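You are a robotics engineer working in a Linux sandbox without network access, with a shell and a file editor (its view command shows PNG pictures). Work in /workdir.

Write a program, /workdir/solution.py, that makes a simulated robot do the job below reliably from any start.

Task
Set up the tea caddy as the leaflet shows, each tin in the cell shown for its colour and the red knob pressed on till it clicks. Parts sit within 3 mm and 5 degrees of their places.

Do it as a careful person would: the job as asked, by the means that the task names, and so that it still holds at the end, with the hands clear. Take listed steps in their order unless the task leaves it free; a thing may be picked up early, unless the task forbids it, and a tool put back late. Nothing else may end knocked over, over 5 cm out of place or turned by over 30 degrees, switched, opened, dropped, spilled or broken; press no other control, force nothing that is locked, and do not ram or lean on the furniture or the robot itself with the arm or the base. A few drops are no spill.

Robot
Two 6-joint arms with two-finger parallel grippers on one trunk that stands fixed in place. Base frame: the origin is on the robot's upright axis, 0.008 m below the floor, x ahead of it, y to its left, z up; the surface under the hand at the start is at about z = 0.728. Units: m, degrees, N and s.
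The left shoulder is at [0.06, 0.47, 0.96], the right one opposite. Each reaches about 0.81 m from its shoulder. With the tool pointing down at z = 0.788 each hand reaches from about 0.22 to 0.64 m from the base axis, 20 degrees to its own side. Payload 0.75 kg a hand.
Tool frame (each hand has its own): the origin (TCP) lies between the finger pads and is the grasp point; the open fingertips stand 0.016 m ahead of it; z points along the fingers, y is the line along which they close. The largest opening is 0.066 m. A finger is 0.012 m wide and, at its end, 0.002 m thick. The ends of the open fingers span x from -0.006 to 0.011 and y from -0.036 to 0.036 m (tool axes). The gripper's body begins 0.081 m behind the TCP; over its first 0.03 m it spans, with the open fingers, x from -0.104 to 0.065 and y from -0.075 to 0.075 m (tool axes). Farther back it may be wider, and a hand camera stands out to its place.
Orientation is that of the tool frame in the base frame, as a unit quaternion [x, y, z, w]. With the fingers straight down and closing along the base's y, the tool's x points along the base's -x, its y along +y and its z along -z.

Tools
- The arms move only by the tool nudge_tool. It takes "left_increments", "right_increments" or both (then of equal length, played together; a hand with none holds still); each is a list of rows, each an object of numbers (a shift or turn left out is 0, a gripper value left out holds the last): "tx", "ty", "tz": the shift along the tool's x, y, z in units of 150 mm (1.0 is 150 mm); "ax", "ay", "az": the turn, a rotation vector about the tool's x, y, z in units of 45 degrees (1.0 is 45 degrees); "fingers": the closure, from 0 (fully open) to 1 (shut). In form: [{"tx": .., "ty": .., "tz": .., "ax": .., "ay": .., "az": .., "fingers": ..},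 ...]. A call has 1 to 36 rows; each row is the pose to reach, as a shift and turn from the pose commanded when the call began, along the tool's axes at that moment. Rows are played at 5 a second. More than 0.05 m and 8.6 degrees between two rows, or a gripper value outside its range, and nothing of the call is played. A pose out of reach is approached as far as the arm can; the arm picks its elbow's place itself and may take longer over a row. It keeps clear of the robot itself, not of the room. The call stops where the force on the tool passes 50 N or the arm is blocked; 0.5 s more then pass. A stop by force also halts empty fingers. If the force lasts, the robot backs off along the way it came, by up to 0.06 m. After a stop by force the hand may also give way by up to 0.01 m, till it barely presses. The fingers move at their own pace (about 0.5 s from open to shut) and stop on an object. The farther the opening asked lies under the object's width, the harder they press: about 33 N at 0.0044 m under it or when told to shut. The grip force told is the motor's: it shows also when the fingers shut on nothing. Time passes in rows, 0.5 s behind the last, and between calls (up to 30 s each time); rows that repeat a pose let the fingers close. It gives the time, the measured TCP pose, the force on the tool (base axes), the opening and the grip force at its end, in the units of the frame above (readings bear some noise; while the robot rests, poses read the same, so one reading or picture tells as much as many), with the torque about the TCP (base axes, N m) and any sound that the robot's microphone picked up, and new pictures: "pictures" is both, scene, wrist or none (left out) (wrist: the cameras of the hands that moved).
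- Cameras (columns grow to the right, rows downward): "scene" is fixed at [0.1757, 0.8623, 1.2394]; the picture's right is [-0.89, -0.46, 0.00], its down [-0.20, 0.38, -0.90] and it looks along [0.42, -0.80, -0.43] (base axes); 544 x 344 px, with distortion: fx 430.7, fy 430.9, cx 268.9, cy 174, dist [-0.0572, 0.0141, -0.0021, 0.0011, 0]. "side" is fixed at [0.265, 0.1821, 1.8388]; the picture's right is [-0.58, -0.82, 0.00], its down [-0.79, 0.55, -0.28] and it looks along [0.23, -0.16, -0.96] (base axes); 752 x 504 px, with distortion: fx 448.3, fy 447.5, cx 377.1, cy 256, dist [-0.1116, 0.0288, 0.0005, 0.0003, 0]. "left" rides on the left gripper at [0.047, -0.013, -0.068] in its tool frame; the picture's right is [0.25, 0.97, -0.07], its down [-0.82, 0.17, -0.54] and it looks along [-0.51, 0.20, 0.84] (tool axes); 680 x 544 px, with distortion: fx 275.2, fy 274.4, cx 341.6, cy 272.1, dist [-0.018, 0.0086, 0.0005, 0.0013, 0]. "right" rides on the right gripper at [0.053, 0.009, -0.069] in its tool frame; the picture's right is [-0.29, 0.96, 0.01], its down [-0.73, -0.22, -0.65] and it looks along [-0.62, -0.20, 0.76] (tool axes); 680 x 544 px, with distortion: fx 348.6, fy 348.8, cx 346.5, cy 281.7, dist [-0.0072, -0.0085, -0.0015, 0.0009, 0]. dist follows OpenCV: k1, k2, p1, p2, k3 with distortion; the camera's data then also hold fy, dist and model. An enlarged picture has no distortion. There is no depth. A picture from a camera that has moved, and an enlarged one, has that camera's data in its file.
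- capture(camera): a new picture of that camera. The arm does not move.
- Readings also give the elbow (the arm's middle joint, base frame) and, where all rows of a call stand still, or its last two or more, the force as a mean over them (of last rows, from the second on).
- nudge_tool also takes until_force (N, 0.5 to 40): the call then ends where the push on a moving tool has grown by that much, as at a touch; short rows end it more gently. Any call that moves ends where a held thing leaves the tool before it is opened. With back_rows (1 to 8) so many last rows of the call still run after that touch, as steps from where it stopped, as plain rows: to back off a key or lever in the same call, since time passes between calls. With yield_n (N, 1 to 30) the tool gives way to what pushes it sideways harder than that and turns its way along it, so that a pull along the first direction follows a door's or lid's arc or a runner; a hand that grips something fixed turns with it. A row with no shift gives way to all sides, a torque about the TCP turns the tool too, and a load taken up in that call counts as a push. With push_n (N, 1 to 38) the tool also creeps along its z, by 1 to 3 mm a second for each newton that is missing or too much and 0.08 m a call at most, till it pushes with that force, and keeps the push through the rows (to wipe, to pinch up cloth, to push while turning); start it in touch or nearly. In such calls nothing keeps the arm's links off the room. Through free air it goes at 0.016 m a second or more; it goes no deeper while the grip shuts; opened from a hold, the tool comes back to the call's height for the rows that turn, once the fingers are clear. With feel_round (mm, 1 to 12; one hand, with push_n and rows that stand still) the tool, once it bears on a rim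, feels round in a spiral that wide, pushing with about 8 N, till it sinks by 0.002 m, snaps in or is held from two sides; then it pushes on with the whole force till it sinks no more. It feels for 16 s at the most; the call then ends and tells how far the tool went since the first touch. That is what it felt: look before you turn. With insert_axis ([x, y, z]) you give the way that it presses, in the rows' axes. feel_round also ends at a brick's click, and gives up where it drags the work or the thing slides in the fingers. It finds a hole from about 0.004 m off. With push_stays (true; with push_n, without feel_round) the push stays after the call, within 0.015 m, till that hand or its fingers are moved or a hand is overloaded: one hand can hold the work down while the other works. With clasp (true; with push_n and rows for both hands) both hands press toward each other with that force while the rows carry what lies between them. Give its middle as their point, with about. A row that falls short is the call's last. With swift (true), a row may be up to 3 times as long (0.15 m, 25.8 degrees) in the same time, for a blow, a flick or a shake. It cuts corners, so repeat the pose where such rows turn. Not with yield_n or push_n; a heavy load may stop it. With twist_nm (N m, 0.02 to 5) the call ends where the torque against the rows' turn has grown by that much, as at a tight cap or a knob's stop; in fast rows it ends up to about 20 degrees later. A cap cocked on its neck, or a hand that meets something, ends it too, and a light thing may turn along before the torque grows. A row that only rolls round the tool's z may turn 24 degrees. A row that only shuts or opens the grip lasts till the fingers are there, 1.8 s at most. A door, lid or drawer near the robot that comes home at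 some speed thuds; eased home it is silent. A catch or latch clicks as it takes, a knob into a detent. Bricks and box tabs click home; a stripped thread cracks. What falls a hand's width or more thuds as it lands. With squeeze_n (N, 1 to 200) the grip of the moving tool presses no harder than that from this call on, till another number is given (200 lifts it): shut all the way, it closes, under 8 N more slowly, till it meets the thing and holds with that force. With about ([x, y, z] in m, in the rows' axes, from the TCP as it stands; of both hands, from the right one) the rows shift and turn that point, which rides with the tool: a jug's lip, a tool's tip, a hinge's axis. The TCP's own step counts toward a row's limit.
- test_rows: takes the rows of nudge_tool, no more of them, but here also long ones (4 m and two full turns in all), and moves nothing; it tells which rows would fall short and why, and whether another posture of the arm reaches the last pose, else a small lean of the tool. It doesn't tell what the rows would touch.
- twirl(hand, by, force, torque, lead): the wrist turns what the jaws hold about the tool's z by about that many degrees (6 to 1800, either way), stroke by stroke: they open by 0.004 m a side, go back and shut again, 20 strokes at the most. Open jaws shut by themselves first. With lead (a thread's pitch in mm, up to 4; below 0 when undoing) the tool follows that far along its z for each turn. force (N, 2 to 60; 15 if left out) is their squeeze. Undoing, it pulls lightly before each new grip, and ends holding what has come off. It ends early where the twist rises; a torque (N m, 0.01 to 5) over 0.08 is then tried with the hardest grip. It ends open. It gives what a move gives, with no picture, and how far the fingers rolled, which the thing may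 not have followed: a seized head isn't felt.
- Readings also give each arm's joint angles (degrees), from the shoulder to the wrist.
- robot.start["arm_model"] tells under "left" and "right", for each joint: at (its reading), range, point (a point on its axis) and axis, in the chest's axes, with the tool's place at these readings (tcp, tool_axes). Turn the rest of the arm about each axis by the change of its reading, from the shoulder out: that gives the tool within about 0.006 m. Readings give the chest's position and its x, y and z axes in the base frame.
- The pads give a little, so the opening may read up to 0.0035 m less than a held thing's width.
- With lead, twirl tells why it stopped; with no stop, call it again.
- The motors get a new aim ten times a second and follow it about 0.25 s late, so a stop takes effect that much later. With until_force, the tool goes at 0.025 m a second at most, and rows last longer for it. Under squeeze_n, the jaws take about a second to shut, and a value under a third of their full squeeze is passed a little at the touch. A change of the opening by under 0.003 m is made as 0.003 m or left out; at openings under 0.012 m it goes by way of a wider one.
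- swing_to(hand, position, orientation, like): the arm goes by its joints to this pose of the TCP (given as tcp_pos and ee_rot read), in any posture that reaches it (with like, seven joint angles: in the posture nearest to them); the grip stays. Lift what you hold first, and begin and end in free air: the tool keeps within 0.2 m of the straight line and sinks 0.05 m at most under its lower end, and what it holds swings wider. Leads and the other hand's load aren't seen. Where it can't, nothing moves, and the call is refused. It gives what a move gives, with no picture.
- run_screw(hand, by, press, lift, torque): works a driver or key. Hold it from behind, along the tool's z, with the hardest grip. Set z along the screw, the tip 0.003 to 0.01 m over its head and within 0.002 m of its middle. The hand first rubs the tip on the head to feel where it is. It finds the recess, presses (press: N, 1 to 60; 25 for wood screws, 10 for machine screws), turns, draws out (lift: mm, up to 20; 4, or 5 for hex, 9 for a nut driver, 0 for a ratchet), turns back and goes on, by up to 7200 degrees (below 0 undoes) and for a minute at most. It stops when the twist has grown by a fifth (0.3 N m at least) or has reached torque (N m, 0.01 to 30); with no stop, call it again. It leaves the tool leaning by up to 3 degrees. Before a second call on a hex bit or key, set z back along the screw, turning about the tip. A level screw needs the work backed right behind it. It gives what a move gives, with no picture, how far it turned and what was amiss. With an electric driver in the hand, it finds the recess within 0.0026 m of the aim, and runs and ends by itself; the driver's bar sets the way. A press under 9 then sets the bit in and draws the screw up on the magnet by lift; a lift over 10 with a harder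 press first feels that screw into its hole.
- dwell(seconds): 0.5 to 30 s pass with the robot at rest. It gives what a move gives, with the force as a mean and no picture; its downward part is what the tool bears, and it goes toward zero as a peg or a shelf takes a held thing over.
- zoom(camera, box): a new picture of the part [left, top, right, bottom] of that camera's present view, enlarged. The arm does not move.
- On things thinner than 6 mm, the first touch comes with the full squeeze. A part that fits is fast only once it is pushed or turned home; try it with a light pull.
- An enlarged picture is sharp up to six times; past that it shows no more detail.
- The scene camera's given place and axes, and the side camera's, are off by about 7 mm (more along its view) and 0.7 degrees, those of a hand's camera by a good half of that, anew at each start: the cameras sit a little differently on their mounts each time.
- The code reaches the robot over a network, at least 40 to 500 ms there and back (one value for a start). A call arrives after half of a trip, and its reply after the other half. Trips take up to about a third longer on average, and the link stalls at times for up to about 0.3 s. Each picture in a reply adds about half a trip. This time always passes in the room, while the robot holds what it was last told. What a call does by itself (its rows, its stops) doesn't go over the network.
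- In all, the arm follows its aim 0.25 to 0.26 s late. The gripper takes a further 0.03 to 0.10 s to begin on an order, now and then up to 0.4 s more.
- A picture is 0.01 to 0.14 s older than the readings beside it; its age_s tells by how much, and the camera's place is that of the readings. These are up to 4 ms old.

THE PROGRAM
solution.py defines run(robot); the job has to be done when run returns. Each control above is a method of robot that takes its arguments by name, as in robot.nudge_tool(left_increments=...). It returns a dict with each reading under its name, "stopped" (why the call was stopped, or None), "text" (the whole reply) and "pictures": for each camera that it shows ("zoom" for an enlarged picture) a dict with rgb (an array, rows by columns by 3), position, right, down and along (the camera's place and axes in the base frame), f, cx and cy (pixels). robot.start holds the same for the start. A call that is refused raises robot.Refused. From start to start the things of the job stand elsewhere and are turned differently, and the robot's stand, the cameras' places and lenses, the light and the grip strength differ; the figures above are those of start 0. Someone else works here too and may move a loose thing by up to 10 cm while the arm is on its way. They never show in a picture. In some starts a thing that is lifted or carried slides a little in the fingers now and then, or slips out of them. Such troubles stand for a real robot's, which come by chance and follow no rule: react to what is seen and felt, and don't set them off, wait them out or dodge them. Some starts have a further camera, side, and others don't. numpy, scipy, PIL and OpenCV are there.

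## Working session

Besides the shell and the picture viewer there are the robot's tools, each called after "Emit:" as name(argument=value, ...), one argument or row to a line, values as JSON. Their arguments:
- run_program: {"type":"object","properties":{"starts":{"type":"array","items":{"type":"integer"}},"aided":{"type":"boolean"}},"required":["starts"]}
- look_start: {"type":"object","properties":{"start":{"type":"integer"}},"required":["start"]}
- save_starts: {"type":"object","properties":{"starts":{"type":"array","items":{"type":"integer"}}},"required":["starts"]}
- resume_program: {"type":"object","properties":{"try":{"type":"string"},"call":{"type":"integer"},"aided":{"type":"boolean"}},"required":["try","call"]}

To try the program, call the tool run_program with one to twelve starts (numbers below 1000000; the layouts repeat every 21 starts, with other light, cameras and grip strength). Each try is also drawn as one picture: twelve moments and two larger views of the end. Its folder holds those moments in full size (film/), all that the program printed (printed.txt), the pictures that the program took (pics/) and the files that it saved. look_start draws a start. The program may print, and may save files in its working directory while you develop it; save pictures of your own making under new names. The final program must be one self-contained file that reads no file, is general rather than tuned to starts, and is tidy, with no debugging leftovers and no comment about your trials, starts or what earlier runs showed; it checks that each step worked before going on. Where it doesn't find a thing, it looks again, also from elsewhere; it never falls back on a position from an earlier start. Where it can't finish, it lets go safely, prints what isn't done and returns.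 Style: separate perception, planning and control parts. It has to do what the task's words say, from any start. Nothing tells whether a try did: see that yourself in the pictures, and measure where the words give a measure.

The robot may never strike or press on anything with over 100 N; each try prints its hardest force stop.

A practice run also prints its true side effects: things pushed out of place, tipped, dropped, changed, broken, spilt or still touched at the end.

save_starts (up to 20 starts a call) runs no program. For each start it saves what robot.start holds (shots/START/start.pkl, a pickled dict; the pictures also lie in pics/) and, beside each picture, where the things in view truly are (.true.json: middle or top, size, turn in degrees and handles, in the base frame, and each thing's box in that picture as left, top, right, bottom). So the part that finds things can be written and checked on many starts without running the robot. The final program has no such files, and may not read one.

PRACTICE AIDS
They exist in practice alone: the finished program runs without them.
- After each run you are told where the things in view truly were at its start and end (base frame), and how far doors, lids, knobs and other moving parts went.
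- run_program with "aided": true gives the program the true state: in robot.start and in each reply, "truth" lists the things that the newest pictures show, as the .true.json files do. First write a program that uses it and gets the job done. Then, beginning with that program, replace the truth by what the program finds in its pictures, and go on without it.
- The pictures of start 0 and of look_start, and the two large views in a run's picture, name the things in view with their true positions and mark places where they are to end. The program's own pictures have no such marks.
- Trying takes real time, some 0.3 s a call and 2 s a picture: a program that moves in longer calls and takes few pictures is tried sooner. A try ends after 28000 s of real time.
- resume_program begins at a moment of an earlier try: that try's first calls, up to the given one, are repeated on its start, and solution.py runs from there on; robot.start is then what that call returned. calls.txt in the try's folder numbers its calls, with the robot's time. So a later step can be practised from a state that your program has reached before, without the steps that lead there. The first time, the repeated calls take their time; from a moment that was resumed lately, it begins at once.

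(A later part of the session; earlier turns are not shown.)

Emit:
run_program(
  starts=[17,13,4,1],
)

```text
start 17: the program ran to its end; ended at 1116 s after 657 calls; force stops 0; side effects: none; picture: runs/027_start17/film.png
truly, at the start (base frame, m): tea caddy middle [0.582, -0.119, 0.805], turned -118.0 degrees; short divider middle [0.437, 0.273, 0.757], turned -95.0 degrees; short divider middle [0.476, 0.27, 0.757], turned -95.0 degrees; short divider middle [0.515, 0.267, 0.757], turned -95.0 degrees; long divider middle [0.554, 0.264, 0.757], turned -95.0 degrees; tea menu card middle [0.594, 0.261, 0.792], turned -95.0 degrees; assam tea tin middle [0.595, -0.309, 0.77], turned -99.0 degrees; green tea tin middle [0.712, -0.264, 0.77], turned -77.0 degrees; chamomile tea tin middle [0.615, -0.503, 0.77], turned -54.0 degrees; mint tea tin middle [0.337, -0.354, 0.77], turned -122.0 degrees; rooibos tea tin middle [0.374, -0.521, 0.77], turned -76.0 degrees; berry tea tin middle [0.48, -0.386, 0.77], turned -64.0 degrees; jasmine tea tin middle [0.671, -0.424, 0.77], turned -81.0 degrees; chai tea tin middle [0.565, -0.394, 0.77], turned -105.0 degrees; caddy handle middle [0.422, 0.0, 0.745], turned 153.0 degrees; handle knob middle [0.306, -0.22, 0.738], turned -117.0 degrees
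truly, at the end (base frame, m): tea caddy middle [0.293, 0.02, 0.805], turned -90.0 degrees; short divider middle [0.287, -0.043, 0.757], turned 180.0 degrees; short divider middle [0.288, 0.021, 0.757], turned 0.0 degrees; short divider middle [0.288, 0.085, 0.757], turned 180.0 degrees; long divider middle [0.288, 0.021, 0.757], turned -90.0 degrees; tea menu card middle [0.362, 0.021, 0.814], turned -90.0 degrees; assam tea tin middle [0.256, 0.116, 0.778], turned -53.0 degrees; green tea tin middle [0.256, 0.051, 0.778], turned -17.0 degrees; chamomile tea tin middle [0.255, -0.012, 0.778], turned -11.0 degrees; mint tea tin middle [0.255, -0.075, 0.778], turned 163.0 degrees; rooibos tea tin middle [0.32, 0.116, 0.778], turned 164.0 degrees; berry tea tin middle [0.321, 0.053, 0.778], turned -48.0 degrees; jasmine tea tin middle [0.319, -0.012, 0.778], turned -37.0 degrees; chai tea tin middle [0.319, -0.075, 0.778], turned 147.0 degrees; caddy handle middle [0.287, 0.017, 0.86], turned 180.0 degrees; handle knob middle [0.288, 0.177, 0.86], turned 0.0 degrees
DONE 657

start 13: the program ran to its end; ended at 1216 s after 864 calls; force stops 0; side effects: none; picture: runs/027_start13/film.png
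truly, at the start (base frame, m): tea caddy middle [0.585, -0.05, 0.79], turned -116.0 degrees; short divider middle [0.475, 0.318, 0.741], turned -104.0 degrees; short divider middle [0.514, 0.308, 0.741], turned -104.0 degrees; short divider middle [0.553, 0.299, 0.741], turned -104.0 degrees; long divider middle [0.592, 0.289, 0.741], turned -104.0 degrees; tea menu card middle [0.631, 0.279, 0.776], turned -104.0 degrees; assam tea tin middle [0.52, -0.409, 0.753], turned -142.0 degrees; green tea tin middle [0.703, -0.281, 0.753], turned -81.0 degrees; chamomile tea tin middle [0.344, -0.242, 0.753], turned -92.0 degrees; mint tea tin middle [0.636, -0.251, 0.753], turned -83.0 degrees; rooibos tea tin middle [0.537, -0.326, 0.753], turned -81.0 degrees; berry tea tin middle [0.396, -0.426, 0.753], turned -92.0 degrees; jasmine tea tin middle [0.596, -0.451, 0.753], turned -107.0 degrees; chai tea tin middle [0.698, -0.354, 0.753], turned -107.0 degrees; caddy handle middle [0.452, 0.005, 0.735], turned 165.0 degrees; handle knob middle [0.543, -0.263, 0.721], turned -74.0 degrees
truly, at the end (base frame, m): tea caddy middle [0.296, 0.019, 0.79], turned -90.0 degrees; short divider middle [0.29, -0.046, 0.741], turned 180.0 degrees; short divider middle [0.29, 0.019, 0.741], turned 0.0 degrees; short divider middle [0.29, 0.085, 0.741], turned 0.0 degrees; long divider middle [0.29, 0.019, 0.741], turned 90.0 degrees; tea menu card middle [0.365, 0.018, 0.799], turned -90.0 degrees; assam tea tin middle [0.257, 0.117, 0.761], turned 158.0 degrees; green tea tin middle [0.696, -0.206, 0.735], turned 6.0 degrees; chamomile tea tin middle [0.344, -0.242, 0.753], turned -92.0 degrees; mint tea tin middle [0.606, -0.42, 0.753], turned -98.0 degrees; rooibos tea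 tin middle [0.323, 0.117, 0.761], turned -11.0 degrees; berry tea tin middle [0.323, 0.053, 0.761], turned -122.0 degrees; jasmine tea tin middle [0.323, -0.014, 0.761], turned -76.0 degrees; chai tea tin middle [0.324, -0.079, 0.761], turned 122.0 degrees; caddy handle middle [0.452, 0.005, 0.735], turned 165.0 degrees; handle knob middle [0.523, -0.181, 0.721], turned -73.0 degrees
439 stopped in row 7 (right hand): the held thing left the tool; the commanded pose is now the measured o play<follow<travel<hover<fetch<lower_tin<<gen| 439  red tin unseen. check_hold<recover| 496 stopped in row 6 (right hand): the held thing left the tool; the commanded pose is now the measured o play<follow<travel<hover<fetch<lower_tin<<gen| 496  green tin unseen. check_hold<recover| 592 no grip for the green tin. plan_small<lower_tin<<genexpr><stand_in| 680 no grip for the green tin. plan_small<lower_tin<<genexpr><stand_in| 771 no grip for the green tin. plan_small<lower_tin<<genexpr><stand_in| 862 no grip for the green tin. plan_small<lower_tin<<genexpr><stand_in| GAVE UP

start 4: the program ran to its end; ended at 1139 s after 818 calls; force stops 0; side effects: none; picture: runs/027_start4/film.png
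truly, at the start (base frame, m): tea caddy middle [0.621, 0.12, 0.812], turned -84.0 degrees; short divider middle [0.428, 0.393, 0.761], turned -72.0 degrees; short divider middle [0.467, 0.406, 0.761], turned -72.0 degrees; short divider middle [0.507, 0.419, 0.761], turned -72.0 degrees; long divider middle [0.547, 0.432, 0.761], turned -72.0 degrees; tea menu card middle [0.587, 0.445, 0.799], turned -72.0 degrees; assam tea tin middle [0.576, -0.214, 0.774], turned -131.0 degrees; green tea tin middle [0.718, -0.124, 0.774], turned -73.0 degrees; chamomile tea tin middle [0.652, -0.342, 0.774], turned -43.0 degrees; mint tea tin middle [0.612, -0.104, 0.774], turned -100.0 degrees; rooibos tea tin middle [0.672, -0.252, 0.774], turned -87.0 degrees; berry tea tin middle [0.494, -0.327, 0.774], turned -74.0 degrees; jasmine tea tin middle [0.423, -0.168, 0.774], turned -101.0 degrees; chai tea tin middle [0.751, -0.238, 0.774], turned -110.0 degrees; caddy handle middle [0.478, 0.102, 0.755], turned -1.0 degrees; handle knob middle [0.366, 0.022, 0.741], turned -112.0 degrees
truly, at the end (base frame, m): tea caddy middle [0.297, 0.026, 0.812], turned -90.0 degrees; short divider middle [0.291, -0.042, 0.761], turned 180.0 degrees; short divider middle [0.291, 0.026, 0.761], turned 0.0 degrees; short divider middle [0.291, 0.094, 0.761], turned 0.0 degrees; long divider middle [0.291, 0.026, 0.761], turned -90.0 degrees; tea menu card middle [0.37, 0.027, 0.822], turned -90.0 degrees; assam tea tin middle [0.257, 0.129, 0.783], turned -100.0 degrees; green tea tin middle [0.257, 0.062, 0.783], turned -103.0 degrees; chamomile tea tin middle [0.257, -0.008, 0.783], turned 3.0 degrees; mint tea tin middle [0.257, -0.075, 0.783], turned 153.0 degrees; rooibos tea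 tin middle [0.323, 0.128, 0.783], turned -70.0 degrees; berry tea tin middle [0.325, 0.059, 0.783], turned 122.0 degrees; jasmine tea tin middle [0.324, -0.007, 0.783], turned -115.0 degrees; chai tea tin middle [0.324, -0.076, 0.783], turned 40.0 degrees; caddy handle middle [0.478, 0.102, 0.755], turned -1.0 degrees; handle knob middle [0.42, -0.102, 0.741], turned -111.0 degrees
811 stopped in row 7 (right hand): the held thing left the tool; the commanded pose is now the measured o play<follow<move_by<withdraw<fetch<lower_tin<| 811  teal tin unseen. check_hold<recover| CRASH iew, world), None, fx=1 / 4, fy=1 / 4, interpolation=cv2.INTER_AREA) for view in views]
                             ~~~~~~~~^^^^^^^^^^^^^
  File "/workdir/dev/sol.py", line 744, in tones_of
    return tones - np.median(tones[rows, columns], axis=0) + np.float32([*CHROMA["table"], 0])
                             ~~~~~^^^^^^^^^^^^^^^
IndexError: index 545 is out of bounds for axis 0 with size 544

start 1: the program ran to its end; ended at 431 s after 298 calls; force stops 0; side effects: none; picture: runs/027_start1/film.png
truly, at the start (base frame, m): tea caddy middle [0.593, 0.037, 0.805], turned -91.0 degrees; short divider middle [0.523, 0.42, 0.754], turned -117.0 degrees; short divider middle [0.561, 0.4, 0.754], turned -117.0 degrees; short divider middle [0.599, 0.381, 0.754], turned -117.0 degrees; long divider middle [0.637, 0.362, 0.754], turned -117.0 degrees; tea menu card middle [0.674, 0.342, 0.791], turned -117.0 degrees; assam tea tin middle [0.357, -0.154, 0.767], turned -141.0 degrees; green tea tin middle [0.743, -0.331, 0.767], turned -86.0 degrees; chamomile tea tin middle [0.618, -0.352, 0.767], turned -73.0 degrees; mint tea tin middle [0.415, -0.393, 0.767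], turned -149.0 degrees; rooibos tea tin middle [0.672, -0.25, 0.767], turned -117.0 degrees; berry tea tin middle [0.578, -0.204, 0.767], turned -79.0 degrees; jasmine tea tin middle [0.587, -0.277, 0.767], turned -167.0 degrees; chai tea tin middle [0.717, -0.165, 0.767], turned -96.0 degrees; caddy handle middle [0.435, 0.049, 0.747], turned 11.0 degrees; handle knob middle [0.492, -0.157, 0.733], turned -127.0 degrees
truly, at the end (base frame, m): tea caddy middle [0.29, 0.015, 0.805], turned -90.0 degrees; short divider middle [0.283, -0.054, 0.754], turned 0.0 degrees; short divider middle [0.284, 0.015, 0.754], turned 180.0 degrees; short divider middle [0.284, 0.084, 0.754], turned 0.0 degrees; long divider middle [0.284, 0.015, 0.754], turned -90.0 degrees; tea menu card middle [0.67, 0.343, 0.791], turned -117.0 degrees; assam tea tin middle [0.397, -0.222, 0.767], turned -156.0 degrees; green tea tin middle [0.743, -0.331, 0.767], turned -86.0 degrees; chamomile tea tin middle [0.618, -0.352, 0.767], turned -73.0 degrees; mint tea tin middle [0.415, -0.393, 0.767], turned -149.0 degrees; rooibos tea tin middle [0.672, -0.25, 0.767], turned -117.0 degrees; berry tea tin middle [0.578, -0.204, 0.767], turned -79.0 degrees; jasmine tea tin middle [0.587, -0.277, 0.767], turned -167.0 degrees; chai tea tin middle [0.717, -0.165, 0.767], turned -96.0 degrees; caddy handle middle [0.435, 0.049, 0.747], turned 11.0 degrees; handle knob middle [0.492, -0.157, 0.733], turned -127.0 degrees
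250  rack unseen. track<reach_for<pick<slide<slot_in| 259  rack unseen. track<reach_for<pick<slide<slot_in| 269  rack unseen. track<reach_for<pick<slide<slot_in| 278  rack unseen. track<reach_for<pick<slide<slot_in| 287  rack unseen. track<reach_for<pick<slide<slot_in| 296  rack unseen. track<reach_for<pick<slide<slot_in| GAVE UP
```

```bash
cd /workdir && wc -l src/*.py
```

```text
   113 src/a_geometry.py
   155 src/b_shapes.py
    70 src/c_parts.py
   104 src/d_kinematics.py
    54 src/d_world.py
   218 src/e_vision.py
   282 src/f_finding.py
    97 src/g_calibration.py
    78 src/g_tracking.py
   420 src/h_planning.py
   182 src/i_control.py
   233 src/j_skills.py
   392 src/k_job.py
  2398 total
```

```bash
cd /workdir && cat src/a_geometry.py src/b_shapes.py src/c_parts.py src/d_world.py
```

```text
import contextlib
import itertools
import os
from functools import partial

os.environ.setdefault("OPENBLAS_NUM_THREADS", "1")

import cv2
import numpy as np
from scipy.optimize import least_squares, linear_sum_assignment
from scipy.spatial import ConvexHull
from scipy.spatial.transform import Rotation

cv2.setNumThreads(1)

MM = 0.001
DEG = np.pi / 180
TABLE_GUESS = 0.725   # only where the search begins; the height is measured
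X, Y, Z = np.eye(3)


class Trouble(Exception):
    """A step could not be done or could not be confirmed."""


# =============================================================================
# Geometry
# =============================================================================

def norm(v):
    return float(np.linalg.norm(v))


def unit(v):
    return v / (np.linalg.norm(v, axis=-1, keepdims=True) + 1e-12)


def turn(rotvec):
    return cv2.Rodrigues(np.asarray(rotvec, float))[0]


def rotvec(R):
    return Rotation.from_matrix(R).as_rotvec()


def pose(R=np.eye(3), p=(0, 0, 0)):
    T = np.eye(4)
    T[:3, :3], T[:3, 3] = R, p
    return T


def shift(p):
    return pose(p=p)


def inverse(T):
    return pose(T[:3, :3].T, -T[:3, :3].T @ T[:3, 3])


def apply(T, points):
    return np.asarray(points) @ T[:3, :3].T + T[:3, 3]


def twist(xi):
    """The pose for a shift xi[:3] and a turn xi[3:]."""
    return pose(turn(xi[3:]), xi[:3])


def difference(A, B):
    """Shift and turn that lead from A to B, in A's axes."""
    D = inverse(A) @ B
    return np.r_[D[:3, 3], rotvec(D[:3, :3])]


def between(A, B, share):
    return A @ twist(share * difference(A, B))


def steps_between(A, B, step):
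    """Poses on the straight way from A to B, at most a step and four degrees apart."""
    way = difference(A, B)
    count = int(max(norm(way[:3]) / step, norm(way[3:]) / (4 * DEG))) + 1
    return [between(A, B, k / count) for k in range(1, count + 1)]


def yaw_of(T):
    return float(np.arctan2(T[1, 0], T[0, 0]))


def wrap(angle):
    return (angle + np.pi) % (2 * np.pi) - np.pi


class Frame:
    """A pose that rides on a parent frame, or stands in the base frame."""

    def __init__(self, local, parent=None):
        self.local, self.parent = local, parent

    @property
    def T(self):
        return self.local if self.parent is None else self.parent.T @ self.local

    @property
    def p(self):
        return self.T[:3, 3]

    def put(self, T, parent=None):
        self.parent = parent
        self.local = T if parent is None else inverse(parent.T) @ T

    def rides_on(self, other):
        return self is other or (self.parent is not None and self.parent.rides_on(other))


# =============================================================================
# Shapes of the parts (mm, at nominal size; the common scale is measured)
# =============================================================================

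# Colours as log(R/G), log(G/B).
CHROMA = {
    "table": (-0.10, 0.02), "grey": (0.0, 0.0), "oak": (0.40, 0.62), "birch": (0.16, 0.32), "blue": (0.0, -1.30),
    "red": (1.25, 0.15), "orange": (0.72, 0.95), "yellow": (0.17, 1.45), "green": (-0.75, 0.80),
    "teal": (-1.05, -0.05), "purple": (0.62, -1.0), "white": (0.02, 0.03), "black": (0.0, -0.05),
}
DARK_COLOURS = ("grey", "black")
TIN_COLOURS = ("red", "orange", "yellow", "green", "teal", "purple", "white", "black")


def hull_planes(points):
    return np.unique(np.round(ConvexHull(points).equations, 7), axis=0)


def corners(lo, hi):
    return np.array(list(itertools.product(*zip(lo, hi))), float)


def skin_points(vertices, spacing=12 * MM):
    """Points along the edges and face diagonals of a convex solid, with its corners."""
    pairs = {tuple(sorted(pair)) for face in ConvexHull(vertices).simplices for pair in itertools.combinations(face, 2)}
    points = np.vstack([np.linspace(vertices[a], vertices[b], int(2 * norm(vertices[a] - vertices[b]) / spacing) + 2)
                        for a, b in pairs])
    points = points[np.argsort(-np.linalg.norm((points - vertices.mean(0)) / np.ptp(vertices, axis=0), axis=1))]
    return np.vstack([vertices, points[np.unique(points // spacing, axis=0, return_index=True)[1]]])


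class Shape:
    """Convex solids for occlusion and clearance, and edge samples for fitting.

    An edge sample is a point, the edge's direction there and a direction out of the material.
    """

    def __init__(self, solids, lines=()):
        self.solids = [np.asarray(s, float) * MM for s in solids]
        planes = [hull_planes(s) for s in self.solids]
        most = max(map(len, planes))
        self.planes = np.array([np.resize(p, (most, 4)) for p in planes], np.float32).transpose(1, 0, 2)
        self.vertices = np.vstack(self.solids)
        self.centre = (self.vertices.min(0) + self.vertices.max(0)) / 2
        self.radius = np.linalg.norm(self.vertices - self.centre, axis=1).max()
        self.skin = np.vstack([skin_points(s) for s in self.solids])
        first, samples = self.solids[0], []
        for a, b in lines:
            faces = planes[0][np.abs(planes[0] @ np.r_[(first[a] + first[b]) / 2, 1]) < 1e-6]
            samples += [(p, unit(first[b] - first[a]), unit(faces[:, :3].sum(0)))
                        for p in np.linspace(first[a], first[b], int(norm(first[b] - first[a]) / MM) + 2)[1:-1]]
        self.edges, self.paint = np.reshape(samples, (-1, 3, 3)), np.zeros((0, 3, 3))

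    def edge_samples(self, eye):
        return self.edges

    def distance(self, points):
        """A lower bound of each point's distance from the shape; below 0 inside."""
        return (self.planes[..., :3] @ points.T.astype(np.float32) + self.planes[..., 3:]).max(0).min(0)

    def hit(self, eye, rays):
        """How far along each ray the shape is first met (inf if never)."""
        slope = self.planes[..., :3] @ rays.T.astype(np.float32)
        slope[slope == 0] = 1e-12
        t = -(self.planes[..., :3] @ eye.astype(np.float32) + self.planes[..., 3])[..., None] / slope
        enter = np.where(slope < 0, t, 0).max(0)
        leave = np.where(slope > 0, t, np.inf).min(0)
        return np.where(enter < leave, enter, np.inf).min(0)


class Blocks(Shape):
    """A union of boxes, each given as (x0, x1, y0, y1, z0, z1)."""

    def __init__(self, boxes, spacing=3.0):
        boxes = [(np.minimum(b[0::2], b[1::2]), np.maximum(b[0::2], b[1::2])) for b in boxes]
        super().__init__([corners(lo, hi) for lo, hi in boxes])
        samples = []
        for (lo, hi), a, su, sv in itertools.product(boxes, range(3), (-1, 1), (-1, 1)):
            along, u, v = np.eye(3)[a], su * np.eye(3)[a - 1], sv * np.eye(3)[a - 2]
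            half = (hi - lo) / 2
            count = max(1, int((2 * half[a] - 3) / spacing))
            steps = (np.arange(count) - (count - 1) / 2) * spacing
            points = ((lo + hi) / 2 + half * (u + v) + np.outer(steps, along)) * MM
            free = np.all([self.distance(points + 0.1 * MM * d) > 0 for d in (u + v, u - v, v - u)], axis=0)
            samples += [(p, along, unit(u + v)) for p in points[free]]
        self.edges = np.array(samples)

    def add_hole(self, centre, radius):
        """Add the rim of a hole that runs along x."""
        angle = np.linspace(0, 2 * np.pi, 24, endpoint=False)[:, None]
        radial = np.cos(angle) * Y + np.sin(angle) * Z
        rim = (np.asarray(centre) + radius * radial) * MM
        face = X if self.distance(rim[:1] + 0.1 * MM * X)[0] > 0 else -X
        self.edges = np.vstack([self.edges, np.stack([rim, np.cross(X, radial), unit(face - radial)], 1)])


class Turned(Shape):
    """A body of revolution about z; each section is a convex profile of (radius, z) points."""

    def __init__(self, sections, spacing=3.0):
        angle = np.linspace(0, 2 * np.pi, 16, endpoint=False)
        super().__init__([[(r * np.cos(a), r * np.sin(a), z) for r, z in s for a in angle] for s in sections])
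        self.sections, self.spacing = [np.array(s) * MM for s in sections], spacing * MM

    def add_band(self, radius, low, high):
        """Add the two borders of a bright band."""
        angle = np.linspace(0, 2 * np.pi, 48, endpoint=False)[:, None]
        radial = np.cos(angle) * X + np.sin(angle) * Y
        self.paint = np.vstack([np.stack([(radius * radial + z * Z) * MM, np.cross(Z, radial), 0 * radial + toward], 1)
                                for z, toward in ((low, Z), (high, -Z))])

    def edge_samples(self, eye):
        samples = []
        for profile in self.sections:
            steps = np.diff(np.vstack([(0, profile[0, 1]), profile, (0, profile[-1, 1])]), axis=0)
            normals = unit(np.c_[steps[:, 1], -steps[:, 0]])
            for k, (r, z) in enumerate(profile):
                angle = np.linspace(0, 2 * np.pi, int(2 * np.pi * r / self.spacing) + 6, endpoint=False)[:, None]
                radial = np.cos(angle) * X + np.sin(angle) * Y
                points = r * radial + z * Z
                below, above = (n[0] * radial + n[1] * Z for n in normals[k:k + 2])
                seen = (((eye - points) * below).sum(1) > 0) | (((eye - points) * above).sum(1) > 0)
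                samples.append(np.stack([points, np.cross(Z, radial), unit(below + above)], 1)[seen])
            for (r, z0), (r1, z1) in zip(profile, profile[1:]):
                if r == r1 and norm(eye[:2]) > 1.02 * r:
                    for side in (-1, 1):
                        out = turn(Z * (np.arctan2(eye[1], eye[0]) + side * np.arccos(r / norm(eye[:2])))) @ X
                        heights = np.arange(z0 + self.spacing / 2, z1, self.spacing)
                        samples.append(np.reshape([(r * out + z * Z, Z, out) for z in heights], (-1, 3, 3)))
        return np.vstack(samples)


class Body(Frame):
    def __init__(self, name, shape, colour, local, scale=1.0, parent=None):
        super().__init__(local, parent)
        self.name, self.shape, self.colour, self.scale = name, shape, colour, scale
        self.lost = False

    def copy_at(self, local, parent=None):
        return Body(self.name, self.shape, self.colour, local, self.scale, parent)

    def at(self, x, y, z):
        """The point with these nominal coordinates (mm), in the base frame."""
        return apply(self.T, np.array([x, y, z]) * MM * self.scale)

    def outside(self, points):
        return apply(self.T, np.asarray(points) * self.scale)

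    def inside(self, points):
        return apply(inverse(self.T), points) / self.scale

    def distance(self, points):
        return self.shape.distance(self.inside(points)) * self.scale


# The caddy's x runs to the robot's right and its y to the back. Plates stand on their x axis.
LENGTH, WIDTH, RIM, FLOOR, POST, POST_TOP, HOLE = 137.9, 72.8, 55.0, 7.8, 10.0, 156.8, 135.1
PITCH, POCKET, POCKET_FLOOR = 65.0, 76.0, 30.0
PLATE, DIVIDER_HEIGHT, CARD_HEIGHT, SLOT_PITCH, SLOT_FLOOR = 5.0, 44.0, 115.0, 40.0, 8.0
TIN_RADIUS, TIN_HEIGHT = 23.8, 85.0
ROD_LENGTH, ROD_RADIUS, ROD_HEAD, ROD_STUB, ROD_AXIS = 329.0, 8.0, 20.0, 12.0, 25.0
KNOB_RADIUS, KNOB_HEIGHT = 14.0, 21.8


def caddy_shape(wall=5.9, liner=10.2, groove=3.25):
    boxes = [(-LENGTH, LENGTH, -WIDTH, WIDTH, 0, FLOOR), (-58, 58, 79.2, 84.7, POCKET_FLOOR, RIM),
             (-58, 58, WIDTH, 84.7, POCKET_FLOOR - 5, POCKET_FLOOR)]
    ribs = [-LENGTH + wall - groove, -PITCH, 0, PITCH, LENGTH - wall + groove]
    for s in (-1, 1):
        boxes += [(-LENGTH, LENGTH, s * (WIDTH - wall), s * WIDTH, FLOOR, RIM),
                  (s * (LENGTH - wall), s * LENGTH, wall - WIDTH, WIDTH - wall, FLOOR, RIM),
                  (s * LENGTH, s * (LENGTH + POST), -21.9, 21.9, 0, POST_TOP),
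                  (s * 51, s * 58, WIDTH, 79.2, POCKET_FLOOR, RIM)]
        boxes += [(a + groove, b - groove, s * (WIDTH - liner), s * (WIDTH - wall), FLOOR, RIM)
                  for a, b in zip(ribs, ribs[1:])]
        boxes += [(s * (LENGTH - liner), s * (LENGTH - wall), t * groove, t * (WIDTH - liner), FLOOR, RIM)
                  for t in (-1, 1)]
    shape = Blocks(boxes)
    for x in (-LENGTH - POST, -LENGTH, LENGTH, LENGTH + POST):
        shape.add_hole((x, 0, HOLE), 8.6)
    return shape


def plate_shape(length, height, notches=(), notch_z=(0, 0)):
    t, ends = PLATE / 2, [-length / 2 - 3, *notches, length / 2 + 3]
    whole = (notch_z[1], height) if notch_z[0] == 0 else (0, notch_z[0])
    teeth = [(a + 3, b - 3, -t, t, *notch_z) for a, b in zip(ends, ends[1:]) if notches]
    return Blocks([(-length / 2, length / 2, -t, t, *whole)] + teeth)


CADDY = caddy_shape()
SHORT = plate_shape(131.5, DIVIDER_HEIGHT, [0], (22, DIVIDER_HEIGHT))
LONG = plate_shape(261.5, DIVIDER_HEIGHT, [-PITCH, 0, PITCH], (0, 22))
CARD = plate_shape(100, CARD_HEIGHT)
RACK = Blocks([(s * 29, s * 41, max(y + 3, -99), min(y + 37, 99), SLOT_FLOOR, 28) for s in (-1, 1) for y in range(-120, 81, 40)]
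              + [(s * 29, s * 41, -99, 99, 0, SLOT_FLOOR) for s in (-1, 1)]
              + [(-29, 29, s * 87, s * 99, 0, SLOT_FLOOR) for s in (-1, 1)])
REST = Blocks([(s * 85, s * 97, -18, 18, 0, 16) for s in (-1, 1)] + [(-85, 85, -6, 6, 0, 5)]
              + [(s * 85, s * 97, t * 9, t * 18, 16, 24) for s in (-1, 1) for t in (-1, 1)])
TIN = Turned([[(TIN_RADIUS, 2.5), (TIN_RADIUS, TIN_HEIGHT - 1.5), (TIN_RADIUS - 1.5, TIN_HEIGHT)]])
TIN.add_band(TIN_RADIUS + 0.2, 65.7, 67.5)
ROD = Turned([[(10, 0), (14, 4), (14, ROD_HEAD)],
              [(ROD_RADIUS, ROD_HEAD), (ROD_RADIUS, ROD_LENGTH - ROD_STUB - 3), (6, ROD_LENGTH - ROD_STUB)],
              [(5.5, ROD_LENGTH - ROD_STUB), (5.5, ROD_LENGTH - 1.5), (4.2, ROD_LENGTH)]])
KNOB = Turned([[(KNOB_RADIUS, 0), (KNOB_RADIUS, KNOB_HEIGHT - 4), (10, KNOB_HEIGHT)]], spacing=2.0)

# The gripper in tool axes; a finger's y counts outward from its pad.
PINCH = np.array([3.3, 0, 14]) * MM
FINGER_END = np.array([(-1.8, 0.2, 16.2), (8.4, 0.2, 16.2), (8.4, 1.9, 16.2), (-1.8, 1.9, 16.2),
                       (-14, 3.3, -24), (20.7, 3.3, -24), (17, 18.4, -24), (-10.4, 18.4, -24)])
FINGER_ROOT = np.array([(-22, 5, -44), (27, 5, -44), (24, 26, -44), (-18, 26, -44),
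                        (-20, 5, -75), (25, 5, -75), (23, 26, -75), (-16, 26, -75)])
FINGERS = [Shape([FINGER_END * (1, s, 1), np.vstack([FINGER_END[4:], FINGER_ROOT]) * (1, s, 1)],
                 lines=[(0, 1), (1, 2), (2, 3), (3, 0), (0, 4), (1, 5), (2, 6), (3, 7)]) for s in (-1, 1)]
LINKS = [Blocks([(-32, 32, -45, 45, 0, 330)], 50), Blocks([(-25, 25, -45, 45, 0, 315)], 50)]
OPENING = 66 * MM
TRUNK = Blocks([(-100, 175, -600, 600, 700, 845)] + [(-40, 150, s * 380, s * 560, 835, 1000) for s in (-1, 1)], 500)


def palm_shape(lens):
    x, y, z = lens / MM
    return Blocks([(-24, 30, -75, 75, -99, -75), (-28, 28, -30, 30, -215, -99), (-108, -28, -23, 23, -140, -98),
                   (30, x + 20, y - 15, y + 15, z - 22, z + 6)], 500)


class World:
    """What is known of the things on the table. They count as lost until they have been found."""

    def __init__(self):
        self.things, self.table, self.scale = [], TABLE_GUESS, 1.0
        self.trunk = Body("trunk", TRUNK, "grey", pose())
        self.caddy, self.rack = self._add("caddy", CADDY, "oak"), self._add("rack", RACK, "grey")
        self.shorts = [self._add("short divider", SHORT, "birch") for _ in range(3)]
        self.long, self.card = self._add("long divider", LONG, "birch"), self._add("card", CARD, "blue")
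        self.plates = [*self.shorts, self.long, self.card]
        for plate in self.plates:
            plate.parent = self.rack
        self.rod, self.rest = self._add("rod", ROD, "oak"), self._add("rod's rest", REST, "grey")
        self.tins = {colour: self._add(colour + " tin", TIN, colour) for colour in TIN_COLOURS}
        self.knob = self._add("knob", KNOB, "red")

    def _add(self, name, shape, colour):
        self.things.append(Body(name, shape, colour, pose(turn(-Z * np.pi / 2))))
        self.things[-1].lost = True
        return self.things[-1]

    def measure(self):
        """The caddy tells the table's height and the size of all parts."""
        self.table, self.scale = self.caddy.p[2], self.caddy.scale
        for body in self.things:
            body.scale = self.scale

    @property
    def known(self):
        return [body for body in self.things if not body.lost]

    @property
    def missing(self):
        return [body for body in self.things if body.lost]

    @property
    def small(self):
        """The tins and the knob, as far as they are loose on the table."""
        return [body for body in self.known if body.shape in (TIN, KNOB) and body.parent is None]

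    @property
    def floor(self):
        """The hands stay above this height: over everything while something isn't found."""
        return self.table + (0.19 if self.missing else 0)

    def group(self, body):
        return [b for b in self.things if b.rides_on(body)]

    def lose(self, body):
        body.put(body.T)
        for b in self.group(body):
            b.lost = True
```

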